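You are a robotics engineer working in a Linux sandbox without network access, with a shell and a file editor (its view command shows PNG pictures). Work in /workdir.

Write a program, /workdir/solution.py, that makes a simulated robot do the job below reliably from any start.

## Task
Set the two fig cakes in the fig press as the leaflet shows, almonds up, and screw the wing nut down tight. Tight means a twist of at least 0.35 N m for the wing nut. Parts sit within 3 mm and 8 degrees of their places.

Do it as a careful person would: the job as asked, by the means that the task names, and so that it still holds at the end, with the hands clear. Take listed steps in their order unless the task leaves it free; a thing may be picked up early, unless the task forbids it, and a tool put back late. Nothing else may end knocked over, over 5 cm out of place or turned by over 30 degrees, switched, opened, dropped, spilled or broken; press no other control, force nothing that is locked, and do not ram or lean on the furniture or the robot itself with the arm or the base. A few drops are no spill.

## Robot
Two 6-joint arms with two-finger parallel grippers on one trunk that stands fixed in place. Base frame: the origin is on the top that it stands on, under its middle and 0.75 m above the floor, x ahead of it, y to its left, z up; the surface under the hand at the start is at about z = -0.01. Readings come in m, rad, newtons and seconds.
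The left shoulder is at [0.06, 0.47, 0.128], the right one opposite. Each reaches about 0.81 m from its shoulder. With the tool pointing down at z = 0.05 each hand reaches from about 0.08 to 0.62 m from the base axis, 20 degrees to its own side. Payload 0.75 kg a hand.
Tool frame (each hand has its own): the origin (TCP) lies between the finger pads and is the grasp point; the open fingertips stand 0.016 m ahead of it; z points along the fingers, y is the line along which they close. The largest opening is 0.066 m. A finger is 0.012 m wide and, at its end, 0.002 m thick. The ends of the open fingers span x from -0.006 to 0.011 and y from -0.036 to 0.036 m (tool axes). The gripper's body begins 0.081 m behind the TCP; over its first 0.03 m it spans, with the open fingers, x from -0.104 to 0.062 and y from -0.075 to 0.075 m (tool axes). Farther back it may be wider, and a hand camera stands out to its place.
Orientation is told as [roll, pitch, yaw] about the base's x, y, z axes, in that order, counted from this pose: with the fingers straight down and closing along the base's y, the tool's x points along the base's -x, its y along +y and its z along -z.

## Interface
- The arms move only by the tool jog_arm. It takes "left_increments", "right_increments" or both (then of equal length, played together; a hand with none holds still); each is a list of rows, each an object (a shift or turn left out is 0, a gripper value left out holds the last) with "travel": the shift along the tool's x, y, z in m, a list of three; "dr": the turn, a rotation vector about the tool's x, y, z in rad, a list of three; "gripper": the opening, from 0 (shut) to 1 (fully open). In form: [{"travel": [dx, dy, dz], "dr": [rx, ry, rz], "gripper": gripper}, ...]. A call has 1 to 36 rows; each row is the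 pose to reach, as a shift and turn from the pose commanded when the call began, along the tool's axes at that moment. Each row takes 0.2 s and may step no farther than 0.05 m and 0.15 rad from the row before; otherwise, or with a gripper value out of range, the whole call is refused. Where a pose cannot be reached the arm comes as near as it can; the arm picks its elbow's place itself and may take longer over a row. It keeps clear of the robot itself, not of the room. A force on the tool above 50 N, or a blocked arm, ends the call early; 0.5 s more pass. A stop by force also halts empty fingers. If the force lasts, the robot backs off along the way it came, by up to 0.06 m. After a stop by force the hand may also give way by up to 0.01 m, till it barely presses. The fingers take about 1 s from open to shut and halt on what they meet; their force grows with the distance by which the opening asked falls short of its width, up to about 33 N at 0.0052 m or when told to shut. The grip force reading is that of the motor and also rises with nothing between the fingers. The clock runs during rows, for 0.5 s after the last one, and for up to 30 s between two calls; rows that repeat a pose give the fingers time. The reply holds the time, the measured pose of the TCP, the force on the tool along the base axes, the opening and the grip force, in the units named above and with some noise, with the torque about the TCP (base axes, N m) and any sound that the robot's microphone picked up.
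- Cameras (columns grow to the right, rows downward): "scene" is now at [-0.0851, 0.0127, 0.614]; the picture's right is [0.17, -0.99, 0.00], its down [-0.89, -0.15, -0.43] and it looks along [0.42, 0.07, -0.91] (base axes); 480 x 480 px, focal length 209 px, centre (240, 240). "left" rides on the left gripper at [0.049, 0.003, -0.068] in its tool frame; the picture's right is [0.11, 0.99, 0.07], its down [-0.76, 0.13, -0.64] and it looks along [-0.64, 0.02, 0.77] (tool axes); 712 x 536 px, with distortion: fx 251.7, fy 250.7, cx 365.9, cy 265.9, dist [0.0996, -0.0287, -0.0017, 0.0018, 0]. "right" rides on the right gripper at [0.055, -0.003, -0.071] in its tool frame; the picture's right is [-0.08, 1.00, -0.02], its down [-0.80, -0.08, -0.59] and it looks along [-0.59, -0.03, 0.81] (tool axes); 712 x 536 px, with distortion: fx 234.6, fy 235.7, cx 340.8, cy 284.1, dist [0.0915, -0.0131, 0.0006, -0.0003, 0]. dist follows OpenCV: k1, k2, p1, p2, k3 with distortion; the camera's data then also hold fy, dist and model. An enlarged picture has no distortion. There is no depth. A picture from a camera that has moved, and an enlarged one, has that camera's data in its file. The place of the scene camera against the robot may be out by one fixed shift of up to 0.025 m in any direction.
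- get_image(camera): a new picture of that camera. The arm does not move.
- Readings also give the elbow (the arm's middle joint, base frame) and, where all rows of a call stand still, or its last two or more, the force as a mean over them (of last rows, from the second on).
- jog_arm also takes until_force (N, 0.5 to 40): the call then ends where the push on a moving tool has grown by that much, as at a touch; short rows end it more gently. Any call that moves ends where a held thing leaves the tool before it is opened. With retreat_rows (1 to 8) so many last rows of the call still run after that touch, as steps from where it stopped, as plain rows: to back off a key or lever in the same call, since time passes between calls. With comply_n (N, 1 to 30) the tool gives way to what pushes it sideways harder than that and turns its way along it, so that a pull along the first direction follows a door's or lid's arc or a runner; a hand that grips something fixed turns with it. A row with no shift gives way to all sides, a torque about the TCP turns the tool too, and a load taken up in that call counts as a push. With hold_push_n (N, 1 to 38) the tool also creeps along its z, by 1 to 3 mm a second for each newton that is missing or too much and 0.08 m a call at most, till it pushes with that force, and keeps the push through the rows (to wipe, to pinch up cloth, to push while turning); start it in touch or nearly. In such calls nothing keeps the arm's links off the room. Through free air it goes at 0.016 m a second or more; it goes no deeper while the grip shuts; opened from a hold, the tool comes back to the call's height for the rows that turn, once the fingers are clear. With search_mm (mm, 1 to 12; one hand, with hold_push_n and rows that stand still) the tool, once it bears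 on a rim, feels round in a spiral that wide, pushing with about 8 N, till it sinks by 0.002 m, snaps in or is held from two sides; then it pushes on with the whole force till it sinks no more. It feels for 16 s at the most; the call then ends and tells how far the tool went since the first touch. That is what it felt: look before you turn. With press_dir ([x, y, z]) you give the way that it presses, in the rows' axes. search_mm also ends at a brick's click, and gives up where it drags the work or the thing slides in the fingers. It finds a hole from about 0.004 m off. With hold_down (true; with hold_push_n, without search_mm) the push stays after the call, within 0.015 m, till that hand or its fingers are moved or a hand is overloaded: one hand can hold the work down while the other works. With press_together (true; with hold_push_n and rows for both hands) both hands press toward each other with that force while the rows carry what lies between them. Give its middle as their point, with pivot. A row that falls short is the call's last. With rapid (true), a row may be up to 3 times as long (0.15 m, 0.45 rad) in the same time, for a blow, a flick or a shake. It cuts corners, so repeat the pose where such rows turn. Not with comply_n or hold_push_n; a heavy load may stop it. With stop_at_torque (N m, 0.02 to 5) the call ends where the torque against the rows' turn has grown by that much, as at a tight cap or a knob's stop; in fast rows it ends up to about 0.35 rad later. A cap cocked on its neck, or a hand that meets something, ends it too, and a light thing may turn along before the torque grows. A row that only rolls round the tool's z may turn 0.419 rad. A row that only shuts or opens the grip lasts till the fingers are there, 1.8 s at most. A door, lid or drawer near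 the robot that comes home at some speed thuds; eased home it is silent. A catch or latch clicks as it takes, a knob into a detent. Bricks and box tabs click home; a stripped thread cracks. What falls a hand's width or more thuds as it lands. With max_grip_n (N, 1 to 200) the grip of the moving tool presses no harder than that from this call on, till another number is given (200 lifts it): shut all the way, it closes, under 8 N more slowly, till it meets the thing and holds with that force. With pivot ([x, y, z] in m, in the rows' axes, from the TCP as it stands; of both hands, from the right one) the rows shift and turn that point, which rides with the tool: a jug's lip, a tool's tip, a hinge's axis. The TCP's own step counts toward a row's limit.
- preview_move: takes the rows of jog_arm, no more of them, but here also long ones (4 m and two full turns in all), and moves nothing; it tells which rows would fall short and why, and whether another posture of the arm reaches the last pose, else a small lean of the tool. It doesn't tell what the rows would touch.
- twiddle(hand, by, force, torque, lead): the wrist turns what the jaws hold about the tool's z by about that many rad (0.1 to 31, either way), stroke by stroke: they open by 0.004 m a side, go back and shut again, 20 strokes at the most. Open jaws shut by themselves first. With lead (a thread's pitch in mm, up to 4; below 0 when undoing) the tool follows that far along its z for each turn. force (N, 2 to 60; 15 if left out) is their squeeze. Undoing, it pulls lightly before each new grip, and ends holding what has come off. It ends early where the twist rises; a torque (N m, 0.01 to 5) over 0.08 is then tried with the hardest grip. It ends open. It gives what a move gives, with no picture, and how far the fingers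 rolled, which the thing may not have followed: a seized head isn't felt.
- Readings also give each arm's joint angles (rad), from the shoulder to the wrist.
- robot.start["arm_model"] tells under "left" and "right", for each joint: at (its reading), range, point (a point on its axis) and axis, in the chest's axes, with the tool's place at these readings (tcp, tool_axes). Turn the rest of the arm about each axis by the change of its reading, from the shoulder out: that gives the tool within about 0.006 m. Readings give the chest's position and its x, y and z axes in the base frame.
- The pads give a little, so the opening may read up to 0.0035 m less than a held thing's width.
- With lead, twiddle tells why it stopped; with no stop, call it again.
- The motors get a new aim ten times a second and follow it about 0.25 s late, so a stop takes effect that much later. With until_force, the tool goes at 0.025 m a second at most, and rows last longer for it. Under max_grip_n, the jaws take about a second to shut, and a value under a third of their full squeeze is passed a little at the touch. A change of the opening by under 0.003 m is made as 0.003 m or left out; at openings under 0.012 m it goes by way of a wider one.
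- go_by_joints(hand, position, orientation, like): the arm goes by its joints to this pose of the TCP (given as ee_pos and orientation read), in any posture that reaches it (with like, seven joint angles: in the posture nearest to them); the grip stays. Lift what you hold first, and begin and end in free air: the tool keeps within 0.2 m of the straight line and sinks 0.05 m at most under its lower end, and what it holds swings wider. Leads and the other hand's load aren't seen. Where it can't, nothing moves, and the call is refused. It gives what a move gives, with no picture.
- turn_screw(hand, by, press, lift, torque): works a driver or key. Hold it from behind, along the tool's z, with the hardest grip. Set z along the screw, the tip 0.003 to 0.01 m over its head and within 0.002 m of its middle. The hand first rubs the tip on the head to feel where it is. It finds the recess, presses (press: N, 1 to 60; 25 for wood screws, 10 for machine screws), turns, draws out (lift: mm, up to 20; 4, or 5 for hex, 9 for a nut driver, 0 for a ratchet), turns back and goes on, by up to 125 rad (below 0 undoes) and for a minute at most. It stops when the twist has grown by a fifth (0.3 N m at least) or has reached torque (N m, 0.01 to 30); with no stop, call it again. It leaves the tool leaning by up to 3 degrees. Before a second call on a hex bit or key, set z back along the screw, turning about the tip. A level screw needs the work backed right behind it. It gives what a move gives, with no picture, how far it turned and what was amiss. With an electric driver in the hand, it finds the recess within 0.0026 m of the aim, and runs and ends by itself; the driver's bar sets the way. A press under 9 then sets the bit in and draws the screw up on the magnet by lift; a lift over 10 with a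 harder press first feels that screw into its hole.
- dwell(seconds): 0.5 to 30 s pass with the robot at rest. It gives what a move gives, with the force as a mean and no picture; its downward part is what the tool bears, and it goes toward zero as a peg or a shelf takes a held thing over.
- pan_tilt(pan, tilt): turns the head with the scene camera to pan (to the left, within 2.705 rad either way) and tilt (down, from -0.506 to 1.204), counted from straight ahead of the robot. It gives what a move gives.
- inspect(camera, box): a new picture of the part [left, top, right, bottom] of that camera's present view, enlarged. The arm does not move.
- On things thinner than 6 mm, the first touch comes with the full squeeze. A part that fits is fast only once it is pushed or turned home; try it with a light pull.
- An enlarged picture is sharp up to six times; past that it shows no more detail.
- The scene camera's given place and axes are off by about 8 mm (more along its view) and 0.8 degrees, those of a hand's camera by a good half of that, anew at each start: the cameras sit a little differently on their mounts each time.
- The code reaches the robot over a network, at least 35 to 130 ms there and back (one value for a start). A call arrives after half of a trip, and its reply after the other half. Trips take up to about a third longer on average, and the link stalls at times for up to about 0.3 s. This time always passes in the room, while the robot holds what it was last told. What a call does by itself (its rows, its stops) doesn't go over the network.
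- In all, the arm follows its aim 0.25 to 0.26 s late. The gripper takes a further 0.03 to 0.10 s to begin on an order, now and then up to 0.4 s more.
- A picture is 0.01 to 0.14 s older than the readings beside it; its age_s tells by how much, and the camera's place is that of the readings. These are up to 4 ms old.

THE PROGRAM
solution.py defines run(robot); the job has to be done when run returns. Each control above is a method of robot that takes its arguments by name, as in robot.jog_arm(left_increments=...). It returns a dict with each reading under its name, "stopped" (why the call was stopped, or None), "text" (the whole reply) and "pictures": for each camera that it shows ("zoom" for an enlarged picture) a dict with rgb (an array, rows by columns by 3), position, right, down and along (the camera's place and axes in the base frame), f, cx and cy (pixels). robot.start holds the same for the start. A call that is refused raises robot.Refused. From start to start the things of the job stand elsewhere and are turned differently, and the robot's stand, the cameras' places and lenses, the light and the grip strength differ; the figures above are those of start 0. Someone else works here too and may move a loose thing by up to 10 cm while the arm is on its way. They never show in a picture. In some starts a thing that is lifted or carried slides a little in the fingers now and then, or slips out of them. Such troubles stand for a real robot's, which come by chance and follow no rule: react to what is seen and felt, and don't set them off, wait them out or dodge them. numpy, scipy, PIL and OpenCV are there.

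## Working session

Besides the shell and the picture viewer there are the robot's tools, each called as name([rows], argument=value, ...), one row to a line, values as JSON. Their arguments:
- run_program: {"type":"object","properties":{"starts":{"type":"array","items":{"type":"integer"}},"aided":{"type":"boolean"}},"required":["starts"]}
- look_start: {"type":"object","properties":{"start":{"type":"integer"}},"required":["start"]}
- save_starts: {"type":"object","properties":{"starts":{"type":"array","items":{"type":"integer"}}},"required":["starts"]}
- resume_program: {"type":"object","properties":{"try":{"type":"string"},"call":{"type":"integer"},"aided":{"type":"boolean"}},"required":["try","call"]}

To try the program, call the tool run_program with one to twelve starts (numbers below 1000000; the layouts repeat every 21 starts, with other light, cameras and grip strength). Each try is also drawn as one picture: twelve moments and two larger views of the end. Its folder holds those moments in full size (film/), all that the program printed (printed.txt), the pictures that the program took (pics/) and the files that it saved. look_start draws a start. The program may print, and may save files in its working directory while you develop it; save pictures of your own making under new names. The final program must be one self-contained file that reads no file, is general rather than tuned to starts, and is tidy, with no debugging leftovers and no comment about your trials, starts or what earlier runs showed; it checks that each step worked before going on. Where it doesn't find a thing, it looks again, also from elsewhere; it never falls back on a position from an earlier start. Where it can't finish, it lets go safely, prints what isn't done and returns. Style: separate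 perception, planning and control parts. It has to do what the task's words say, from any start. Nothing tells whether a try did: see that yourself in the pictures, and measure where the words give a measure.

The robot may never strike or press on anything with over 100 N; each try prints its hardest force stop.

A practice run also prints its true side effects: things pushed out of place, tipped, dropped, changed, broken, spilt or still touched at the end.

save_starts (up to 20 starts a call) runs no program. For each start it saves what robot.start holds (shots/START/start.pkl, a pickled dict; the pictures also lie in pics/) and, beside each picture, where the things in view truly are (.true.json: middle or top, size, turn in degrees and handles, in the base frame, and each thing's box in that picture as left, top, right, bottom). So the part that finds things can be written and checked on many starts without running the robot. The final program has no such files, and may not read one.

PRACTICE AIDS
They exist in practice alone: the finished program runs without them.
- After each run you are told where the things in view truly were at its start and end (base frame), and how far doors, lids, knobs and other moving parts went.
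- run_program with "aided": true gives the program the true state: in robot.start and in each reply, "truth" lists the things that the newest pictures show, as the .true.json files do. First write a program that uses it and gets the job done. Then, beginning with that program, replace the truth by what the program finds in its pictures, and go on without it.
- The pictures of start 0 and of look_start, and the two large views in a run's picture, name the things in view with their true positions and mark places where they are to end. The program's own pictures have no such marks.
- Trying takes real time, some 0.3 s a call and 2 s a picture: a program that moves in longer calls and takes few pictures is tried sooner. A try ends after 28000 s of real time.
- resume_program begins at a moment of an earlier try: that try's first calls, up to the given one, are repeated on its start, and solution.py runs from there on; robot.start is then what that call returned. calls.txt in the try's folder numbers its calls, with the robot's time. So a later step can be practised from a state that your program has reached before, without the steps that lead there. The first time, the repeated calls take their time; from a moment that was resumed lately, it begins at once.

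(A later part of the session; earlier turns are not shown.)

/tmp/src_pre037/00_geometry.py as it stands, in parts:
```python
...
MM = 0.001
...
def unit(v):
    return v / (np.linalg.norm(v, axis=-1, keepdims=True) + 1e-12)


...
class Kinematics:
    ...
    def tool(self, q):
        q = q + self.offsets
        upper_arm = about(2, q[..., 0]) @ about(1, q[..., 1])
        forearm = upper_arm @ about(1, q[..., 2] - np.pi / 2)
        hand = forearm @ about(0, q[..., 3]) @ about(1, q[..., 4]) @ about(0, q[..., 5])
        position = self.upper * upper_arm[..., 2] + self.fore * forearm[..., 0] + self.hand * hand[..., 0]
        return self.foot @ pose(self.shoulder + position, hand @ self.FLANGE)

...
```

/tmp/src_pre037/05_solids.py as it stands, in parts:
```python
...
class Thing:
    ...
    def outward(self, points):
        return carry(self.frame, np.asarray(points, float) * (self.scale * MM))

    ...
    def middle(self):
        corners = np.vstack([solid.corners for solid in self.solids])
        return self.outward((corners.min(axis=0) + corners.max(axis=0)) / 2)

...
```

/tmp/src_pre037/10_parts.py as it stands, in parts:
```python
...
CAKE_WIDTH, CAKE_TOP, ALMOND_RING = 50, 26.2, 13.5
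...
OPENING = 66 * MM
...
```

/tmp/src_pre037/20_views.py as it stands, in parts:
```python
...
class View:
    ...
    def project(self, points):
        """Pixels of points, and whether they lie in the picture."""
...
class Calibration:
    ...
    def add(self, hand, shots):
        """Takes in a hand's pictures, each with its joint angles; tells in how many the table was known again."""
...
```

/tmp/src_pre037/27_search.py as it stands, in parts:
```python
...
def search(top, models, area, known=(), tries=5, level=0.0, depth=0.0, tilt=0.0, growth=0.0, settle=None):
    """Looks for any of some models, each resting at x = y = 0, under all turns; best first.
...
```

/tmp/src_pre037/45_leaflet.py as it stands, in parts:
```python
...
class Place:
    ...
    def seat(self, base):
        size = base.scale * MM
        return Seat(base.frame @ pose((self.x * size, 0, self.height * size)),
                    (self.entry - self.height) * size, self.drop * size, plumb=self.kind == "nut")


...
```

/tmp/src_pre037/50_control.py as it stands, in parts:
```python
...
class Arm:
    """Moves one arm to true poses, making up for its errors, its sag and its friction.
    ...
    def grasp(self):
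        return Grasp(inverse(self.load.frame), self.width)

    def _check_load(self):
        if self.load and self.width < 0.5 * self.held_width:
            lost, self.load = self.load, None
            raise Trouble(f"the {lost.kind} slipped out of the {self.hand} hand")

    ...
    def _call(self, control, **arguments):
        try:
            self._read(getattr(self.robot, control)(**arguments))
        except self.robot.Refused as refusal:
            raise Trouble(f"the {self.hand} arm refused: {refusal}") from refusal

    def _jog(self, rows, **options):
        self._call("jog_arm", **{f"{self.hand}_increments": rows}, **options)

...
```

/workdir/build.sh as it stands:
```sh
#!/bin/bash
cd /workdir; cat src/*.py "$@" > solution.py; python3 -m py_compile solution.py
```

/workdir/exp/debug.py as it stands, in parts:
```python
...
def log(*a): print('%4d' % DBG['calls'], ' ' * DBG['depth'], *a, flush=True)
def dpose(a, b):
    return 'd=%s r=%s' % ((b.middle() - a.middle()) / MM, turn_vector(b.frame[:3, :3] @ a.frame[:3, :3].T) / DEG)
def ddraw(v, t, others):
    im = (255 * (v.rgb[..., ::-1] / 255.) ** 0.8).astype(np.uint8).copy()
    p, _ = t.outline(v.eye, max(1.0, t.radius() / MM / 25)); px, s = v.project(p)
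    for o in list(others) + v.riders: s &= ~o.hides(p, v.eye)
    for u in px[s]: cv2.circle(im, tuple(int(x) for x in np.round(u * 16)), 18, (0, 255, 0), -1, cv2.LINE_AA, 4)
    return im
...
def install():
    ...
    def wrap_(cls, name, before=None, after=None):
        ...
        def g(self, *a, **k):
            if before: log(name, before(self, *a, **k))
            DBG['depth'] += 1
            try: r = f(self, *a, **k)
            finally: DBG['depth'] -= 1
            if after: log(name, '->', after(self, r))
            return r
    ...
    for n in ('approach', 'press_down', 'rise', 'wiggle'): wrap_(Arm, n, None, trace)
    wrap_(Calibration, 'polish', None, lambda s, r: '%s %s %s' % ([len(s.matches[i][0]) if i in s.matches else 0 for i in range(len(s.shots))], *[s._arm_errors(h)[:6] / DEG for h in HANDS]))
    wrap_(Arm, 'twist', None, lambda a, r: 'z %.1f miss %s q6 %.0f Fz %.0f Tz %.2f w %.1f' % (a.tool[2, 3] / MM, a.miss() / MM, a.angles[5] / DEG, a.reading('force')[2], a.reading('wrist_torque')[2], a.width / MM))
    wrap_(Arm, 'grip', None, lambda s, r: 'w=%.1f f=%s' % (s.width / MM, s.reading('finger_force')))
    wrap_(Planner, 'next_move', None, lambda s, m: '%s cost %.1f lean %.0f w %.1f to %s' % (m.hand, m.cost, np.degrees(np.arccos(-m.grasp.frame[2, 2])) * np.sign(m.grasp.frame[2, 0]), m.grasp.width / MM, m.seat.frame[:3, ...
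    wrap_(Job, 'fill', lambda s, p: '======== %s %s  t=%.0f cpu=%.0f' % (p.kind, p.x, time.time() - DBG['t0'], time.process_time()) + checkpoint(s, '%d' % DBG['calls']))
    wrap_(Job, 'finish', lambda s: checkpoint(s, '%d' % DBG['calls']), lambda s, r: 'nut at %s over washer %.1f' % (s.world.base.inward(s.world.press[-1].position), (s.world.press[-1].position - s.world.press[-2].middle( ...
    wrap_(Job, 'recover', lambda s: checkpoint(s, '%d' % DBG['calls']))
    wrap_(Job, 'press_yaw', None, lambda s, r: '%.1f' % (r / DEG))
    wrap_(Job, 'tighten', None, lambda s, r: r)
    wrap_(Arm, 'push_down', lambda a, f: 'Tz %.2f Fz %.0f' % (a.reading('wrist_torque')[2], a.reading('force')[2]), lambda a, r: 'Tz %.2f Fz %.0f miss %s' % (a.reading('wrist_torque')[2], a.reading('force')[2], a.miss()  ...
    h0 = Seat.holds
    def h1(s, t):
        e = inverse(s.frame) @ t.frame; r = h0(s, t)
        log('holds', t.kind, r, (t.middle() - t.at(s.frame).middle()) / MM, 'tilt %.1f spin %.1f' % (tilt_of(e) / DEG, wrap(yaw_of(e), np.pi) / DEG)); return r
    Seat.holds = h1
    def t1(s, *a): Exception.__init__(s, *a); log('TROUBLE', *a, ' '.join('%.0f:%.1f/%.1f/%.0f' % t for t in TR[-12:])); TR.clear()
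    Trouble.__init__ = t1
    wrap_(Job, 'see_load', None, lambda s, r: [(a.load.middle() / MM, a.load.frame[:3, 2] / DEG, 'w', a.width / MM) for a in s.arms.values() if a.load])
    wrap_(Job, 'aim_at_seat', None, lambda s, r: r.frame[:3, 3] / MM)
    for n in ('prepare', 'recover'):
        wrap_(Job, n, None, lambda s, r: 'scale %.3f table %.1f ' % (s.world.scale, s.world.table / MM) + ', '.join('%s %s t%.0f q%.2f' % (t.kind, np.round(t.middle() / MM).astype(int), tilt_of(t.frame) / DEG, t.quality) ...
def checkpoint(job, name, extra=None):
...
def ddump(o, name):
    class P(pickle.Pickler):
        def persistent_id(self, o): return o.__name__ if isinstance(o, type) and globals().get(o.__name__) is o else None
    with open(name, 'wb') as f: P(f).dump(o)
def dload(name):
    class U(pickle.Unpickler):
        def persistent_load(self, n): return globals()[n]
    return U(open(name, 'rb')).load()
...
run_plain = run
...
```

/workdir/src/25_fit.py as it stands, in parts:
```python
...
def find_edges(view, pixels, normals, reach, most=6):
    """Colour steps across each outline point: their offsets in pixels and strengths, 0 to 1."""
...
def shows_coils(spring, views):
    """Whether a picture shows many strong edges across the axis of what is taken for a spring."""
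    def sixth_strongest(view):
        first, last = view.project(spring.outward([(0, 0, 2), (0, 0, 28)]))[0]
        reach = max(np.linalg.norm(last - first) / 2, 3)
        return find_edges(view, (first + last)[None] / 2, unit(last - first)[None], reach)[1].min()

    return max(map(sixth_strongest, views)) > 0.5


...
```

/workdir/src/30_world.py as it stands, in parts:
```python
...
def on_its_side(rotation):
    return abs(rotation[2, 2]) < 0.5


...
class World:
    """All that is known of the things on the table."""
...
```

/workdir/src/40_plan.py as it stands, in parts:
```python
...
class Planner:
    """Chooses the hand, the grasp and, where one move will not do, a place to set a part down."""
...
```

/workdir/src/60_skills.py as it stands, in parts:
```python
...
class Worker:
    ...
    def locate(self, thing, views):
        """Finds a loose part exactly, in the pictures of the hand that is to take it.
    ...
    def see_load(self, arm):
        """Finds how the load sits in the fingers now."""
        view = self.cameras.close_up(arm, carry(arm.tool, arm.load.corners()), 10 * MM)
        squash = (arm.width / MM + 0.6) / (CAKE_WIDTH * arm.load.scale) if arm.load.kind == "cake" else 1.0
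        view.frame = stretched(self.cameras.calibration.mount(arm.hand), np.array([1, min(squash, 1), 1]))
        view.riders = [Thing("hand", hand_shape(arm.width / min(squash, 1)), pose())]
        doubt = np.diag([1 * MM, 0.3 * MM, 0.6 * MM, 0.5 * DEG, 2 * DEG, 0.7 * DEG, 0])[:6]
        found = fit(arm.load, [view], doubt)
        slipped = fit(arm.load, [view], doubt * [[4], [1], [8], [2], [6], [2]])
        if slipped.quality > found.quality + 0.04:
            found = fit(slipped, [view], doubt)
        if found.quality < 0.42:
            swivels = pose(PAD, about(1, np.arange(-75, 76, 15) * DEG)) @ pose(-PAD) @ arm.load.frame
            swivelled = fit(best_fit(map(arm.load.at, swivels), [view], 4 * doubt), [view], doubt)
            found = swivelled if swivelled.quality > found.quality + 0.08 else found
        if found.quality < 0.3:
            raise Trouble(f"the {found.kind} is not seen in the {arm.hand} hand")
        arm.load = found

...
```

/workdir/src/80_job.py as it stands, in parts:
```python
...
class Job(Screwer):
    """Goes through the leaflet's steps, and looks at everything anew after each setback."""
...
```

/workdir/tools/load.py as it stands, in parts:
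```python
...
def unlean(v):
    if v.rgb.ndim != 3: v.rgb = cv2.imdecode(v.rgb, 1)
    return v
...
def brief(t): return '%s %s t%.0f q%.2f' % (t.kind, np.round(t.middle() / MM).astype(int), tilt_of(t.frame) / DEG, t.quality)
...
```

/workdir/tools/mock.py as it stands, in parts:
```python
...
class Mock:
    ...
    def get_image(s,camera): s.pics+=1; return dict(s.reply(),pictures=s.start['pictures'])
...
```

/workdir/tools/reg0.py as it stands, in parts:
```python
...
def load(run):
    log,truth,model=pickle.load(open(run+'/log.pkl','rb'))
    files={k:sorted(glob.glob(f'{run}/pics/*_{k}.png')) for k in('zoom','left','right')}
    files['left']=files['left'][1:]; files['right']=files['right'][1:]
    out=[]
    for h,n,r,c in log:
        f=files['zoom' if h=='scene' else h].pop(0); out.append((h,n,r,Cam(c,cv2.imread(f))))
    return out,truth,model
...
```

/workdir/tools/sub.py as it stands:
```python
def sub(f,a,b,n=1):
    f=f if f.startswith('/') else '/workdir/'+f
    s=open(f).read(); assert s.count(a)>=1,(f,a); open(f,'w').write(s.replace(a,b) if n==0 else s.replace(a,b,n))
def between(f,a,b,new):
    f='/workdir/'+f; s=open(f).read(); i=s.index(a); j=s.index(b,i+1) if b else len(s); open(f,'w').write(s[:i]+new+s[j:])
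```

```bash
cd /workdir && cat > /tmp/e2.py <<'EOF'
exec(open('/workdir/tools/sub.py').read())
sub('src/60_skills.py', '''        squash = (arm.width / MM + 0.6) / (CAKE_WIDTH * arm.load.scale) if arm.load.kind == "cake" else 1.0
''', '''        whole = (CAKE_TOP if abs(arm.load.frame[1, 2]) > 0.7 else CAKE_WIDTH) * arm.load.scale
        squash = (arm.width / MM + 0.6) / whole if arm.load.kind == "cake" else 1.0
''')
EOF
python3 /tmp/e2.py; cat > /tmp/sp1.py <<'EOF'
exec(open('/workdir/tools/load.py').read())
import re
out=[]
for d in sorted(glob.glob('/workdir/runs/03[46]_start*')):
    run=os.path.basename(d); L=open(d+'/out.txt').read().split('\n'); F=None
    seen_recover=False
    for i,l in enumerate(L):
        if 'recover ->' in l: seen_recover=True
        m=re.match(r'\s*(\d+)\s+fill ======== spring',l)
        if m and 'recover ->' in L[i-1]:
            k=next((re.search(r'fit#(\d+) spring',x) for x in L[i:i+6] if 'fit#' in x and 'spring' in x),None)
            if not k: continue
            F=F or {f[0]:f for f in dload(d+'/fits.pkl')[0]}
            f=F[int(k.group(1))]; out.append((run,int(m.group(1)),f[0],f[2]))
ddump(out,'/tmp/spring_locates.pkl'); print(len(out))
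EOF
OMP_NUM_THREADS=1 python3 /tmp/sp1.py
cat > /tmp/sp2.py <<'EOF'
exec(open('/workdir/tools/load.py').read())
def coil(spring, view):
    first, last = view.project(spring.outward([(0, 0, 2), (0, 0, 28)]))[0]
    reach = max(np.linalg.norm(last - first) / 2, 3)
    return find_edges(view, (first + last)[None] / 2, unit(last - first)[None], reach)[1].min()
for run,c,n,views in dload('/tmp/spring_locates.pkl')[int(sys.argv[1])::2]:
    views=[unlean(v) for v in views]; job=dload('/workdir/runs/%s/ck_%d.pkl'%(run,c))[0]
    thing=[t for t in job.world.loose if t.kind=='spring'][0]; b=brief(thing); Q=[]; f0=fit
    def fit(*a,**k):
        f=f0(*a,**k)
        if not k: Q.append(f)
        return f
    t0=time.time()
    try: job.locate(thing,views); res='OK '+brief(thing)
    except Trouble as e: res='no'
    fit=f0; q=max([x for x in Q if on_its_side(x.frame)] or Q,key=lambda x:x.quality)
    print(run[2:],c,n,b,'=>',res,'| best',brief(q),'coils',[round(float(coil(q,v)),2) for v in views],'%.0fs'%(time.time()-t0),flush=True)
    cv2.imwrite('/tmp/sp_%s_%d.jpg'%(run,c),np.hstack([cv2.resize(ddraw(v,q,[]),(356,268)) for v in views]))
EOF
(OMP_NUM_THREADS=1 python3 /tmp/sp2.py 0 > /tmp/o0 2>&1 & OMP_NUM_THREADS=1 python3 /tmp/sp2.py 1 > /tmp/o1 2>&1; wait); sort /tmp/o0 /tmp/o1
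```

```text
78
4_start67 1014 126 spring [185 -57  28] t87 q0.37 => no | best spring [195 -53  16] t89 q0.31 coils [0.23, 0.36] 3s
4_start67 1039 129 spring [203 -62  31] t87 q0.31 => no | best spring [206 -62  24] t80 q0.29 coils [0.37, 0.4] 4s
4_start67 1064 132 spring [289  70   5] t87 q0.37 => no | best spring [278  73  -3] t88 q0.20 coils [0.34, 0.37] 4s
4_start67 1089 135 spring [187  25  30] t90 q0.32 => no | best spring [201  23  16] t99 q0.54 coils [0.54, 0.48] 4s
4_start67 1114 138 spring [187  25  30] t90 q0.31 => no | best spring [199  22  17] t91 q0.45 coils [0.44, 0.31] 4s
4_start67 1139 141 spring [ 602 -384   11] t2 q0.29 => no | best spring [ 595 -379   13] t90 q0.09 coils [0.24, 0.28] 4s
4_start67 1171 143 spring [187  25  30] t89 q0.32 => no | best spring [192  24  21] t90 q0.32 coils [0.57, 0.52] 4s
4_start67 1196 146 spring [174   3  36] t9 q0.31 => OK spring [181   1  25] t9 q0.31 | best spring [181   1  25] t9 q0.37 coils [0.42, 0.0] 0s
4_start67 914 115 spring [ 137 -164   14] t80 q0.48 => no | best spring [ 141 -168    2] t83 q0.33 coils [0.16, 0.22] 4s
4_start67 939 118 spring [  62 -295   12] t78 q0.40 => no | best spring [  62 -295    4] t88 q0.24 coils [0.21, 0.04] 4s
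4_start67 964 120 spring [253 188  12] t9 q0.36 => OK spring [263 184   4] t90 q0.36 | best spring [263 184   4] t90 q0.61 coils [0.97, 0.95] 5s
4_start67 989 123 spring [ 137 -164   14] t80 q0.49 => no | best spring [ 141 -166    2] t81 q0.34 coils [0.21, 0.22] 4s
4_start70 699 86 spring [302 177  12] t1 q0.63 => OK spring [302 176  12] t1 q0.63 | best spring [302 176  12] t1 q0.71 coils [0.88, 0.95] 0s
4_start82 1024 120 spring [375   7  -1] t89 q0.51 => no | best spring [357   1   3] t78 q0.25 coils [0.4, 0.4] 4s
4_start82 1058 122 spring [413 234  15] t6 q0.30 => no | best spring [413 237   3] t95 q0.27 coils [0.41, 0.34] 5s
4_start82 1092 124 spring [274 158  24] t88 q0.55 => no | best spring [271 157  29] t90 q0.28 coils [0.59, 0.62] 4s
4_start82 1126 126 spring [274 158  24] t88 q0.58 => no | best spring [268 157  32] t81 q0.27 coils [0.61, 0.65] 5s
4_start82 1160 128 spring [343 -60   0] t92 q0.30 => no | best spring [336 -64  12] t97 q0.28 coils [0.26, 0.43] 4s
4_start82 1213 132 spring [-53  53   6] t6 q0.48 => no | best spring [-53  52  17] t93 q0.17 coils [0.38, 0.36] 4s
4_start82 786 104 spring [265 -91   0] t87 q0.48 => no | best spring [275 -82  -9] t93 q0.26 coils [0.22, 0.17] 4s
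4_start82 820 106 spring [ 246 -115    8] t88 q0.34 => no | best spring [ 246 -108   13] t90 q0.28 coils [0.19, 0.21] 4s
4_start82 854 108 spring [374   7   6] t8 q0.38 => no | best spring [354   0  25] t16 q0.26 coils [0.0, 0.69] 5s
4_start82 888 111 spring [375   7  -1] t89 q0.50 => no | best spring [356   1   0] t90 q0.29 coils [0.25, 0.37] 5s
4_start82 922 113 spring [ 231 -107   14] t13 q0.29 => no | best spring [ 242 -110   -8] t91 q0.29 coils [0.3, 0.32] 5s
4_start82 956 115 spring [265 -91   0] t87 q0.47 => no | best spring [274 -83  -9] t77 q0.27 coils [0.14, 0.22] 4s
4_start82 990 117 spring [252  82  23] t87 q0.30 => no | best spring [249  85  29] t86 q0.22 coils [0.46, 0.48] 3s
4_start85 692 84 spring [284 341   6] t94 q0.50 => OK spring [283 341   7] t90 q0.50 | best spring [283 341   7] t90 q0.47 coils [0.95, 0.97] 4s
4_start90 723 92 spring [  90 -130   19] t0 q0.73 => OK spring [  91 -131   15] t0 q0.73 | best spring [  91 -131   15] t0 q0.57 coils [0.84, 0.96] 0s
4_start90 782 97 spring [139 -83   6] t105 q0.37 => OK spring [143 -84   1] t90 q0.37 | best spring [143 -84   1] t90 q0.64 coils [0.97, 0.97] 4s
4_start98 1013 120 spring [183 -24   2] t91 q0.37 => no | best spring [191 -18  -7] t89 q0.24 coils [0.19, 0.29] 4s
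4_start98 1061 126 spring [163 -47   8] t90 q0.32 => OK spring [174 -48   9] t91 q0.32 | best spring [174 -48   9] t91 q0.46 coils [0.95, 0.97] 4s
4_start98 1092 128 spring [214 139  26] t88 q0.34 => no | best spring [226 135  16] t94 q0.33 coils [0.36, 0.21] 3s
4_start98 1140 135 spring [404 -27   0] t91 q0.51 => no | best spring [387 -27  10] t91 q0.30 coils [0.15, 0.25] 4s
4_start98 752 100 spring [227 376   0] t90 q0.33 => no | best spring [231 378  -8] t90 q0.25 coils [0.11, 0.12] 4s
4_start98 781 102 spring [225 220  25] t95 q0.30 => no | best spring [246 217  12] t89 q0.33 coils [0.42, 0.45] 4s
4_start98 810 104 spring [227 396   1] t90 q0.30 => no | best spring [232 399  -5] t90 q0.26 coils [0.0, 0.16] 4s
4_start98 839 106 spring [218  86  26] t93 q0.28 => no | best spring [212  93  48] t91 q0.40 coils [0.44, 0.55] 4s
4_start98 868 109 spring [263 227  25] t91 q0.42 => no | best spring [262 220  24] t90 q0.34 coils [0.34, 0.34] 4s
4_start98 897 111 spring [222 134  31] t3 q0.28 => no | best spring [222 133  57] t90 q0.33 coils [0.28, 0.76] 5s
4_start98 926 113 spring [263 227  25] t91 q0.44 => no | best spring [261 222  16] t89 q0.35 coils [0.34, 0.36] 4s
4_start98 955 115 spring [233 137  28] t91 q0.39 => no | best spring [230 136  39] t91 q0.27 coils [0.37, 0.45] 3s
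4_start98 984 117 spring [215 139  24] t88 q0.29 => no | best spring [226 138  14] t77 q0.26 coils [0.43, 0.19] 3s
6_start131 671 74 spring [404 -61   9] t8 q0.46 => OK spring [410 -61   1] t90 q0.46 | best spring [410 -61   1] t90 q0.56 coils [0.96, 0.96] 4s
6_start131 703 77 spring [410 -60   1] t92 q0.41 => OK spring [411 -61   1] t90 q0.41 | best spring [411 -61   1] t90 q0.64 coils [0.85, 0.94] 4s
6_start135 792 112 spring [446 186   8] t85 q0.29 => OK spring [444 185   7] t90 q0.29 | best spring [444 185   7] t90 q0.47 coils [0.96, 0.95] 4s
6_start139 681 86 spring [277  32 121] t0 q0.67 => OK spring [277  32 122] t0 q0.67 | best spring [277  32 122] t0 q0.73 coils [0.96, 0.78] 0s
6_start142 703 95 spring [355 105  36] t4 q0.33 => no | best spring [345  94  49] t11 q0.30 coils [0.55, 0.0] 4s
6_start142 728 98 spring [350  55  36] t0 q0.35 => no | best spring [346  67  36] t4 q0.23 coils [0.48, 0.0] 4s
6_start142 753 101 spring [415 235   8] t6 q0.36 => no | best spring [418 232  14] t90 q0.29 coils [0.0, 0.39] 5s
6_start142 778 104 spring [361 125  36] t3 q0.30 => no | best spring [349 121  41] t91 q0.21 coils [0.56, 0.37] 4s
6_start142 803 106 spring [345 -37  36] t3 q0.34 => no | best spring [338 -41  43] t93 q0.22 coils [0.22, 0.28] 4s
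6_start142 828 108 spring [337  55  35] t1 q0.30 => OK spring [342  36  23] t3 q0.30 | best spring [342  36  24] t2 q0.59 coils [0.38, 0.0] 0s
6_start142 853 111 spring [428 -12   1] t89 q0.28 => no | best spring [410 -13  10] t99 q0.13 coils [0.52, 0.34] 4s
6_start142 878 113 spring [375 129  36] t1 q0.31 => no | best spring [390 138  20] t83 q0.24 coils [0.16, 0.42] 4s
6_start142 905 115 spring [374 200  36] t3 q0.35 => no | best spring [373 211  25] t102 q0.23 coils [0.51, 0.48] 5s
6_start142 930 117 spring [330 202  36] t2 q0.31 => no | best spring [335 190  32] t87 q0.20 coils [0.36, 0.28] 4s
6_start142 974 124 spring [394 100  42] t1 q0.71 => OK spring [394 100  37] t1 q0.71 | best spring [394 100  37] t0 q0.63 coils [0.7, 0.83] 0s
6_start146 692 102 spring [280   3   4] t89 q0.36 => OK spring [284   1   1] t88 q0.36 | best spring [284   1   1] t88 q0.58 coils [0.96, 0.97] 5s
6_start217 627 81 spring [336 172  20] t1 q0.62 => OK spring [336 172  20] t1 q0.62 | best spring [336 172  20] t1 q0.68 coils [0.51, 0.93] 0s
6_start67 724 88 spring [381 338  18] t4 q0.32 => OK spring [387 341  11] t90 q0.32 | best spring [387 341  11] t90 q0.54 coils [0.97, 0.96] 4s
6_start67 780 95 spring [387 342  12] t89 q0.44 => OK spring [387 342  11] t90 q0.44 | best spring [387 342  11] t90 q0.49 coils [0.96, 0.97] 4s
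6_start70 643 83 spring [256 110  13] t6 q0.65 => OK spring [256 111  11] t1 q0.65 | best spring [256 111  11] t1 q0.75 coils [0.85, 0.97] 1s
6_start82 1034 122 spring [ 237 -170   13] t0 q0.29 => no | best spring [ 250 -176   -2] t85 q0.25 coils [0.17, 0.1] 5s
6_start82 1070 124 spring [333 -34  31] t6 q0.51 => no | best spring [346 -25  14] t92 q0.44 coils [0.0, 0.27] 4s
6_start82 1123 129 spring [265  24  30] t1 q0.28 => no | best spring [285  16   3] t4 q0.47 coils [0.55, 0.7] 0s
6_start82 1157 132 spring [324 -38  25] t88 q0.30 => no | best spring [344 -33  -4] t86 q0.52 coils [0.0, 0.34] 4s
6_start82 1210 139 spring [-50  53   6] t2 q0.45 => no | best spring [-40  52  -4] t89 q0.18 coils [0.25, 0.35] 4s
6_start82 1271 144 spring [-33  56   6] t5 q0.41 => no | best spring [-32  52  12] t2 q0.20 coils [0.22, 0.0] 4s
6_start82 1312 146 spring [248 -74  -1] t88 q0.30 => OK spring [251 -73  -2] t90 q0.30 | best spring [251 -73  -2] t90 q0.35 coils [0.61, 0.93] 4s
6_start82 688 96 spring [265 -39  33] t1 q0.56 => OK spring [265 -39  33] t1 q0.56 | best spring [265 -39  33] t1 q0.62 coils [0.97, 0.97] 0s
6_start82 748 100 spring [235 -87   7] t7 q0.35 => OK spring [235 -86  -1] t90 q0.35 | best spring [235 -86  -1] t90 q0.50 coils [0.98, 0.97] 5s
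6_start82 782 102 spring [286  21  31] t12 q0.29 => OK spring [289  15  34] t7 q0.29 | best spring [289  15  34] t7 q0.59 coils [0.51, 0.41] 3s
6_start82 816 105 spring [233 -83   1] t81 q0.34 => OK spring [234 -86  -4] t82 q0.34 | best spring [234 -86  -4] t82 q0.35 coils [0.96, 0.97] 4s
6_start82 852 107 spring [347 -34  24] t96 q0.36 => no | best spring [344 -29  15] t98 q0.26 coils [0.39, 0.36] 4s
6_start82 886 109 spring [332 -34  31] t6 q0.48 => no | best spring [346 -25  14] t87 q0.42 coils [0.12, 0.31] 4s
6_start82 920 111 spring [412 233  15] t6 q0.28 => no | best spring [412 236  -3] t86 q0.31 coils [0.47, 0.45] 4s
6_start82 973 117 spring [-50  53   6] t2 q0.47 => no | best spring [-50  53  16] t89 q0.18 coils [0.58, 0.44] 4s
6_start98 693 88 spring [289  44   3] t99 q0.45 => OK spring [290  44   0] t90 q0.45 | best spring [290  44   0] t90 q0.68 coils [0.96, 0.96] 4s
```

```bash
cd /workdir && cat > /tmp/sp3.py <<'EOF'
exec(open('/workdir/tools/load.py').read())
def coil(spring, view):
    first, last = view.project(spring.outward([(0, 0, 2), (0, 0, 28)]))[0]
    reach = max(np.linalg.norm(last - first) / 2, 3)
    return find_edges(view, (first + last)[None] / 2, unit(last - first)[None], reach)[1].min()
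for d in sorted(glob.glob('/workdir/runs/03*_start*')):
    if not os.path.exists(d+'/fits.pkl'): continue
    try: F=dload(d+'/fits.pkl')[0]
    except Exception as e: continue
    f=next((f for f in F if f[1].kind=='spring' and len(f[2])==2),None)
    if f: print(os.path.basename(d), brief(f[-1]), [round(float(coil(f[-1],unlean(v))),2) for v in f[2]], [round(float(np.degrees(np.arccos(unit(v.eye-f[-1].middle())[2])))) for v in f[2]])
EOF
OMP_NUM_THREADS=1 python3 /tmp/sp3.py
```

```text
030_start14 spring [184 -62  14] t0 q0.70 [0.66, 0.51] [18, 18]
030_start16 spring [416 421  15] t0 q0.70 [0.0, 0.76] [2, 22]
030_start17 spring [ 161 -139   16] t0 q0.67 [0.88, 0.83] [22, 20]
030_start18 spring [ 229 -249   20] t0 q0.73 [0.66, 0.86] [22, 27]
030_start21 spring [126  21  14] t0 q0.70 [0.85, 0.77] [27, 17]
030_start23 spring [179 -48  11] t0 q0.66 [0.79, 0.92] [17, 27]
030_start25 spring [380 363  18] t0 q0.68 [0.44, 0.0] [12, 19]
030_start26 spring [ 135 -170   16] t0 q0.72 [0.35, 0.89] [20, 28]
030_start40 spring [ 233 -118   13] t0 q0.66 [0.75, 0.0] [21, 6]
031_start34 spring [ 126 -104   15] t0 q0.61 [0.78, 0.74] [29, 25]
031_start43 spring [312 464  14] t0 q0.73 [0.9, 0.78] [17, 16]
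031_start48 spring [ 100 -102   16] t0 q0.73 [0.86, 0.79] [27, 21]
031_start49 spring [353 214  20] t0 q0.66 [0.55, 0.88] [18, 28]
031_start50 spring [317 423  15] t0 q0.66 [0.0, 0.84] [8, 20]
031_start55 spring [ 125 -104   15] t0 q0.57 [0.82, 0.77] [25, 27]
031_start9 spring [447 235  22] t0 q0.66 [0.82, 0.49] [17, 22]
032_start63 spring [126  22  14] t0 q0.75 [0.9, 0.88] [15, 18]
032_start65 spring [179 -48  12] t0 q0.73 [0.88, 0.86] [19, 26]
032_start70 spring [353 214  20] t0 q0.69 [0.85, 0.52] [24, 21]
032_start73 spring [ 101 -173   18] t0 q0.68 [0.83, 0.57] [16, 27]
032_start75 spring [ 138 -119   16] t0 q0.66 [0.87, 0.69] [27, 25]
032_start79 spring [416 421  17] t0 q0.62 [0.95, 0.0] [32, 6]
032_start82 spring [ 234 -117   13] t0 q0.65 [0.96, 0.86] [30, 22]
033_start105 spring [125  21  14] t0 q0.64 [0.0, 0.91] [9, 26]
033_start107 spring [180 -48  12] t0 q0.69 [0.25, 0.88] [18, 26]
033_start108 spring [321 324  20] t0 q0.63 [0.0, 0.82] [8, 29]
033_start110 spring [ 135 -170   15] t0 q0.73 [0.48, 0.79] [21, 24]
033_start113 spring [317 422  15] t0 q0.62 [0.87, 0.35] [27, 23]
033_start115 spring [ 102 -173   19] t0 q0.72 [0.73, 0.57] [18, 21]
033_start117 spring [ 138 -120   17] t0 q0.74 [0.96, 0.95] [27, 27]
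033_start123 spring [ 230 -249   20] t0 q0.71 [0.91, 0.22] [25, 26]
033_start124 spring [ 234 -118   13] t0 q0.65 [0.9, 0.9] [29, 27]
033_start20 spring [ 207 -143   17] t0 q0.64 [0.93, 0.91] [29, 24]
034_start64 spring [312 465  14] t0 q0.65 [0.0, 0.89] [18, 19]
034_start67 spring [381 363  17] t0 q0.69 [0.91, 0.85] [28, 22]
034_start70 spring [353 214  20] t0 q0.67 [0.88, 0.58] [23, 21]
034_start79 spring [416 421  17] t0 q0.63 [0.0, 0.96] [6, 32]
034_start82 spring [ 234 -118   14] t0 q0.66 [0.95, 0.86] [30, 26]
034_start85 spring [313 465  14] t0 q0.68 [0.97, 0.83] [33, 20]
034_start90 spring [  96 -105   23] t0 q0.10 [0.2, 0.0] [21, 31]
034_start98 spring [184 -62  14] t0 q0.64 [0.68, 0.79] [23, 17]
036_start131 spring [ 134 -171   15] t0 q0.72 [0.44, 0.61] [20, 27]
036_start135 spring [447 234  22] t0 q0.60 [0.0, 0.93] [4, 28]
036_start139 spring [ 125 -103   15] t0 q0.58 [0.9, 0.95] [28, 29]
036_start142 spring [414 421  16] t0 q0.68 [0.51, 0.91] [16, 28]
036_start146 spring [ 207 -142   17] t0 q0.64 [0.83, 0.97] [24, 31]
036_start217 spring [353 214  19] t0 q0.74 [0.88, 0.9] [21, 17]
036_start67 spring [381 363  18] t0 q0.59 [0.69, 0.69] [20, 20]
036_start70 spring [353 214  20] t0 q0.68 [0.8, 0.79] [24, 21]
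036_start82 spring [ 233 -118   13] t0 q0.63 [0.95, 0.89] [30, 27]
036_start98 spring [184 -62  14] t0 q0.62 [0.19, 0.0] [23, 18]
```

```bash
cd /workdir && sed -i 's/return max(map(sixth_strongest, views)) > 0.5/return max(map(sixth_strongest, views)) > 0.7/' src/25_fit.py && grep -l restore exp/*.py | xargs ls -lt | head -4; grep -l restore exp/*.py | xargs ls -t | grep -v debug | head -1 | xargs cat; sed -n 855,860p runs/036_start70/calls.txt | cut -c1-150; cat src/50_control.py
```

```text
-rw-r--r-- 1 agent agent 8462 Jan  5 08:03 exp/debug.py
-rw-r--r-- 1 agent agent 1346 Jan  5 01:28 exp/p2.py
-rw-r--r-- 1 agent agent  777 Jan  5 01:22 exp/p1.py
-rw-r--r-- 1 agent agent  689 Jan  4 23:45 exp/n1.py

def main(robot):
    import re
    job, _ = restore(robot, '/workdir/runs/027_start13/ck_352.pkl')
    rng = np.random.default_rng(0); out = []
    job.park(job.arms['left'])
    for i in range(2400):
        hand = 'left' if i % 4 else 'right'
        arm = job.arms[hand]; side = np.sign(arm.told.shoulder[1])
        begin = inverse(arm.told.tool(arm.aim))
        if i % 3:
            b, r = -side * rng.uniform(0, 130) * DEG, rng.uniform(0.09, 0.24)
            p = arm.told.shoulder * LEVEL + (r * np.cos(b), r * np.sin(b), 0)
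        else:
            b, r = side * rng.uniform(-30, 120) * DEG, rng.uniform(0.04, 0.2)
            p = np.array((r * np.cos(b), r * np.sin(b), 0))
        lean = rng.choice([0, rng.uniform(-45, 45)])
        t = pose(p, about(2, rng.uniform(-np.pi, np.pi)) @ about(1, lean * DEG) @ TOOL_DOWN)
        zs = np.concatenate([[0.22, 0.18], np.arange(0.16, 0.0, -0.005)])
        tools = raised(t, zs)
        if arm.told.spare(arm.told.solve(tools)).min() < 0.05: continue
        rows = [{"travel": s[:3, 3].tolist(), "dr": turn_vector(s[:3, :3]).tolist()} for s in begin @ tools]
        try: text = robot.r.preview_move(**{hand + '_increments': rows})['text']
        except robot.Refused as e: text = 'REFUSED ' + str(e)
        out.append((hand, t, zs, text))
    pickle.dump(out, open('prev.pkl', 'wb'))
855 923.2 s inspect
856 923.3 s inspect
857 923.4 s inspect
858 952.0 s jog_arm
859 955.6 s jog_arm
860 956.7 s dwell
# ======================================================================================
# Control: one arm
# ======================================================================================

class Arm:
    """Moves one arm to true poses, making up for its errors, its sag and its friction.

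    Each joint is aimed past its wanted angle by its sag and, in the way that it moves, its
    friction. What error the readings still show is trimmed out: in height by the whole arm,
    sideways by the wrist alone, whose joints stick least.
    """

    MOST_ROWS = 36
    STIFFNESS = np.array([43, 265, 227, 10, 37, 10])  # N m per rad

    def __init__(self, robot, hand):
        self.robot, self.hand = robot, hand
        self.told = self.kin = Kinematics(robot.start["arm_model"][hand], robot.start["chest position"])
        self.load, self.held_width, self.mishaps = None, 0.0, 0
        self.parked = False
        self.last_heights = 0.0, 0.0
        self._read(robot.start)
        self._start_afresh()

    def _read(self, reply):
        self.reply = reply
        rotation = Rotation.from_euler("xyz", self.reading("orientation")).as_matrix() @ TOOL_DOWN
        self.angles = self.told.solve(pose(self.reading("ee_pos"), rotation))

    def _start_afresh(self):
        """Takes it that the robot holds the arm where it stands, as it does after a stop."""
        self.wanted = self.angles
        self.way, self.wrist_trim, self.height_trim, self.push = np.zeros(6), np.zeros(6), 0.0, 0.0
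        self.aim = self._aim_for(self.angles)

    def reading(self, name):
        return np.array(self.reply[f"{self.hand}_{name}"])

    @property
    def tool(self):
        return self.kin.tool(self.angles)

    @property
    def goal(self):
        """The true pose that the tool was last sent to."""
        return self.kin.tool(self.wanted)

    @property
    def width(self):
        return float(self.reading("grip_width"))

    def hold(self, load):
        """Takes note of a thing in the fingers, given in the tool's frame."""
        self.load, self.held_width, self.mishaps = load, self.width, 0

    def grasp(self):
        return Grasp(inverse(self.load.frame), self.width)

    def _check_load(self):
        if self.load and self.width < 0.5 * self.held_width:
            lost, self.load = self.load, None
            raise Trouble(f"the {lost.kind} slipped out of the {self.hand} hand")

    def riders(self):
        """The hand and its load, in the tool's frame."""
        return [Thing("hand", hand_shape(self.width), pose())] + [self.load] * (self.load is not None)

    def points(self):
        """Points all over the hand and its load, in the tool's frame."""
        return np.vstack([hand_points(self.width)] + [
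            load.outward(skin(load.solids, 12) / MM) for load in self.riders()[1:]])

    def _aim_for(self, wanted):
        self.way = np.clip(self.way + (wanted - self.wanted) / 0.002, -1, 1)
        self.wanted = wanted
        tool = self.told.tool(wanted)
        lever = np.linalg.norm((tool[:3, 3] - 0.15 * tool[:3, 2] - self.told.shoulder)[:2])
        sag = np.array([0, -38 * lever, -10, 0, 0, 0]) * 1e-3
        friction = np.array([2, 26 * lever, 5, 0.5, 1.5, 1.5]) * 1e-3
        trimmed = self.told.solve(raised(tool, self.height_trim))
        trimmed = wanted if np.isnan(trimmed).any() else trimmed
        sinks = (tool[2, 3] - self.told.tool(wanted + 1e-4 * np.eye(6))[:, 2, 3]) / 1e-4
        return trimmed + sag + self.way * friction + self.wrist_trim + self.push * sinks / self.STIFFNESS

    def _call(self, control, **arguments):
        try:
            self._read(getattr(self.robot, control)(**arguments))
        except self.robot.Refused as refusal:
            raise Trouble(f"the {self.hand} arm refused: {refusal}") from refusal

    def _jog(self, rows, **options):
        self._call("jog_arm", **{f"{self.hand}_increments": rows}, **options)

    def play(self, path, push=None, **options):
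        """Runs through joint angles, one to a row; tells why the call was stopped, if it was.

        From the first rows on, and until another is given, the tool bears down with the force `push`.
        """
        begin, self.parked, aims = inverse(self.told.tool(self.aim)), False, []
        for wanted in path:
            self.push += 0 if push is None else np.clip(push - self.push, -7, 7)
            aims.append(self._aim_for(wanted))
        self._jog([{"travel": step[:3, 3].tolist(), "dr": turn_vector(step[:3, :3]).tolist()}
                   for step in begin @ self.told.tool(np.array(aims))], **options)
        self.aim = aims[-1]
        stopped = "a pose was out of reach" if "out of reach" in self.reply["text"] else self.reply["stopped"]
        if stopped:
            self._start_afresh()
        self._check_load()
        return stopped

    def jump(self, target):
        """Goes through free air by the robot's own planner; after that the aim is known exactly."""
        self._start_afresh()
        self.aim = self._aim_for(self.kin.solve(target))
        told = self.told.tool(self.aim)
        orientation = Rotation.from_matrix(told[:3, :3] @ TOOL_DOWN).as_euler("xyz")
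        self._call("go_by_joints", hand=self.hand, position=told[:3, 3].tolist(),
                   orientation=orientation.tolist())

    def follow(self, path, pace=0.03):
        """Goes along a list of joint angles, easing in and out; pace is the longest row."""
        self.last_heights = self.goal[2, 3], self.tool[2, 3]
        path = np.vstack([self.wanted, path])
        tools = self.kin.tool(path)
        steps = inverse(tools[:-1]) @ tools[1:]
        effort = np.maximum(np.linalg.norm(steps[:, :3, 3], axis=1) / pace,
                            np.linalg.norm(turn_vector(steps[:, :3, :3]), axis=1) / 0.11)
        along = np.concatenate([[0], np.cumsum(effort + 1e-9)])
        calls = int(along[-1] // (self.MOST_ROWS - 4)) + 1
        for begin, end in itertools.pairwise(np.linspace(0, along[-1], calls + 1)):
            count = int(np.ceil(end - begin + min(2, end - begin)))
            speed = np.minimum(np.minimum(np.arange(count), np.arange(count)[::-1]) + 1, 3)
            marks = begin + (end - begin) * np.cumsum(speed) / speed.sum()
            stopped = self.play(np.stack([np.interp(marks, along, column) for column in path.T], axis=1))
            if stopped or np.linalg.norm(self.miss()) > 25 * MM:
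                self.give_way()
                if np.linalg.norm(self.miss()) > 20 * MM:
                    self._start_afresh()
                raise Trouble(f"the {self.hand} arm was stopped: {stopped or 'it fell short'}")

    def swing(self, target):
        """Turns all joints evenly until the tool is at a pose."""
        self.follow(np.linspace(self.wanted, self.kin.solve(target), 13)[1:], pace=0.035)

    def slide(self, target, pace=0.012):
        """Goes straight to a pose."""
        step = inverse(self.goal) @ target
        shares = np.linspace(0, 1, 13)[1:, None]
        turns = Rotation.from_rotvec(shares * turn_vector(step[:3, :3])).as_matrix()
        path = self.kin.solve(self.goal @ pose(shares * step[:3, 3], turns))
        if self.kin.spare(path).min() < 0:
            raise Trouble(f"the {self.hand} arm does not reach")
        self.follow(path, pace)

    def miss(self):
        return self.goal[:3, 3] - self.tool[:3, 3]

    def held_up(self):
        """Whether something keeps the tool from sinking; friction alone shows as a smaller force."""
        lag = -self.miss()[2]
        return lag > 7 * MM or (lag > 2 * MM and self.reading("force")[2] > 8)

    def trim(self, sideways=0.7, upward=0.7):
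        """Takes a share of the present miss into the aim of the moves to come.

        A tool that has run ahead in height, and only waits for its goal, needs no trim.
        """
        sent, gone = self.goal[2, 3] - self.last_heights[0], self.tool[2, 3] - self.last_heights[1]
        if abs(gone) < 0.5 * MM and self.miss()[2] * sent < 0:
            upward = 0.0
        swings = (self.kin.tool(self.angles + 1e-4 * np.eye(6)[3:5])[:, :3, 3] - self.tool[:3, 3]) / 1e-4
        change = np.linalg.solve(np.vstack([swings, UP]).T, self.miss() * (sideways, sideways, upward))
        self.wrist_trim[3:5] = np.clip(self.wrist_trim[3:5] + change[:2], -0.03, 0.03)
        self.height_trim = np.clip(self.height_trim + change[2], -15 * MM, 15 * MM)

    def approach(self, target, free, within=0.5 * MM):
        """Comes down to a pose in ever shorter steps, trimming after each.

        Above the height `free` over the pose nothing can be in the way; below, it feels for that.
        """
        gap = max(self.goal[2, 3] - target[2, 3], free + 10 * MM)
        self.slide(raised(target, gap))
        for _ in range(60):
            guarded = gap <= free + 1e-6
            aligned = np.linalg.norm(self.miss()[:2]) < within
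            if not guarded:
                gap = max(free, gap - np.clip((gap - free) / 2, 4 * MM, 25 * MM))
            else:
                gap = max(0, gap - (4 * MM if aligned or gap > 7 * MM else 1 * MM))
            self.slide(raised(target, gap))
            if guarded and self.held_up():
                raise Trouble(f"something is in the way of the {self.hand} hand")
            self.trim()
            if gap == 0:
                return

    def press_down(self, target, gentle=0.0):
        """Sinks toward a pose until it is there or is held up; tells how high over it the tool is."""
        start = self.goal[2, 3] - target[2, 3]
        gap = start
        while gap > 0:
            gap = max(0, gap - (2 * MM if start - gap < gentle else 4 * MM))
            self.slide(raised(target, gap))
            if self.held_up():
                break
            self.trim(sideways=0.4, upward=0.3 * (self.reading("force")[2] < 5))
        return self.tool[2, 3] - target[2, 3]

    def rise(self, height):
        """Goes straight up, in short steps at first."""
        start = self.goal
        for gap in (*[gap for gap in np.array([3, 7, 13, 22, 35, 50]) * MM if gap < height], height):
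            self.slide(raised(start, gap))
            self.trim(sideways=0.5, upward=0.3)

    def settle(self, target):
        """Makes a small move, and trims until the tool stands there."""
        for _ in range(4):
            self.slide(target)
            if np.linalg.norm(self.miss() * (1, 1, 0.5)) < 0.6 * MM:
                break
            self.trim(upward=0.5)

    def twist(self, angle, advance=0.0, **options):
        """Turns the tool about its z, while it advances along it; tells whether it was stopped."""
        shares = np.linspace(0, 1, int(abs(angle) / 0.125) + 2)[1:]
        steps = pose(np.outer(shares, advance * UP), about(2, shares * angle))
        return bool(self.play(self.kin.solve(self.goal @ steps), **options))

    def give_way(self):
        """Stops straining: the place where the arm stands becomes its goal."""
        rows = int(np.abs(self.angles - self.wanted).sum() / 0.05) + 1
        self.play(np.linspace(self.wanted, self.angles, rows + 1)[1:self.MOST_ROWS])

    def push_down(self, force):
        """Bears down with a force from now on, and with none sideways."""
        if self.play([self.wanted] * 4, push=force):
            raise Trouble(f"the {self.hand} arm was stopped")

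    def rest(self, seconds=0.5):
        self._call("dwell", seconds=seconds)
        self._check_load()

    def open_to(self, width):
        self._jog([{"gripper": float(np.clip(width / OPENING, 0, 1))}] * 2)
        self.load = None

    def grip(self, force):
        self._jog([{"gripper": 0.0}] * 4, max_grip_n=force)
```

```bash
cd /workdir && cat > exp/drop2.py <<'EOF'

def main(robot):
    rng = np.random.default_rng(int(abs(robot.start['left_force'][0] * 1e4 + robot.start['pictures']['scene']['f'] * 1e3)))
    todo = list(rng.choice(['mould', 'cake', 'follower', 'bar', 'washer', 'nut', 'spring'], 2, replace=False, p=[.2, .12, .12, .06, .1, .22, .18])); log('DROPS', todo)
    f0 = Arm.follow; axial = set()
    def follow(a, path, pace=0.03):
        if a.load and a.load.kind in todo and len(path) > 30 and np.linalg.norm((a.kin.tool(path[-1]) - a.goal)[:2, 3]) > 0.06:
            todo.remove(a.load.kind); k = int(rng.uniform(0.15, 1) * len(path)); kind = a.load.kind
            f0(a, path[:k], pace); log('DROP', kind, 'at', a.tool[:3, 3] / MM)
            if kind in ('mould', 'cake', 'nut', 'spring') and rng.random() < 0.6: axial.add(kind)
            a._jog([{"gripper": min(1.0, (a.width + 4 * MM) / OPENING)}] * 3); a._jog([{"gripper": 0.0}] * 4); a._call('dwell', seconds=3)
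            for cam in ('scene', a.hand):
                T = robot.get_image(camera=cam)['truth']
                T = T if isinstance(T, list) else sum((v if isinstance(v, list) else v.get('things', []) for v in T.values() if isinstance(v, (list, dict))), [])
                log('TRUTH', [(t['centre'], t['yaw'], t['tilt']) for t in T if kind in t['name']])
            a._check_load()
        else: f0(a, path, pace)
    t0 = Planner._table
    def table(s, seat, grasps):
        r = t0(s, seat, grasps)
        if s.thing.kind in axial and seat.frame is s.thing.frame and on_its_side(s.thing.frame):
            r[[abs(g.frame[2, 1]) < 0.5 for g in grasps]] += 50
        return r
    k0 = Job.take
    def take(s, arm, thing, grasp):
        if abs(grasp.frame[2, 1]) > 0.5: log('AXIAL', thing.kind)
        axial.discard(thing.kind); k0(s, arm, thing, grasp)
    Arm.follow = follow; Job.SETBACKS = 16; Planner._table = table; Job.take = take
    run_plain(robot)
EOF
sed -i 's/DBG\["calls"\] < 100/DBG["calls"] < 135/' exp/debug.py
cat >> /tmp/e3.py <<'EOF'
exec(open('/workdir/tools/sub.py').read())
sub('exp/debug.py', "    wrap_(Job, 'press_yaw',", """    p0 = World._seen_again
    def p1(top, thing, others):
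        r = p0(top, thing, others)
        if thing.kind == 'base' and len(top.views) == 1: log('watch q=%.2f %s' % (r.quality, dpose(thing, r)))
        return r
    World._seen_again = staticmethod(p1)
    wrap_(Job, 'press_yaw',""")
EOF
python3 /tmp/e3.py; ./build.sh && python3 tools/lint.py; ./build.sh exp/debug.py exp/drop2.py
```

```text
lines 2560 long []
```

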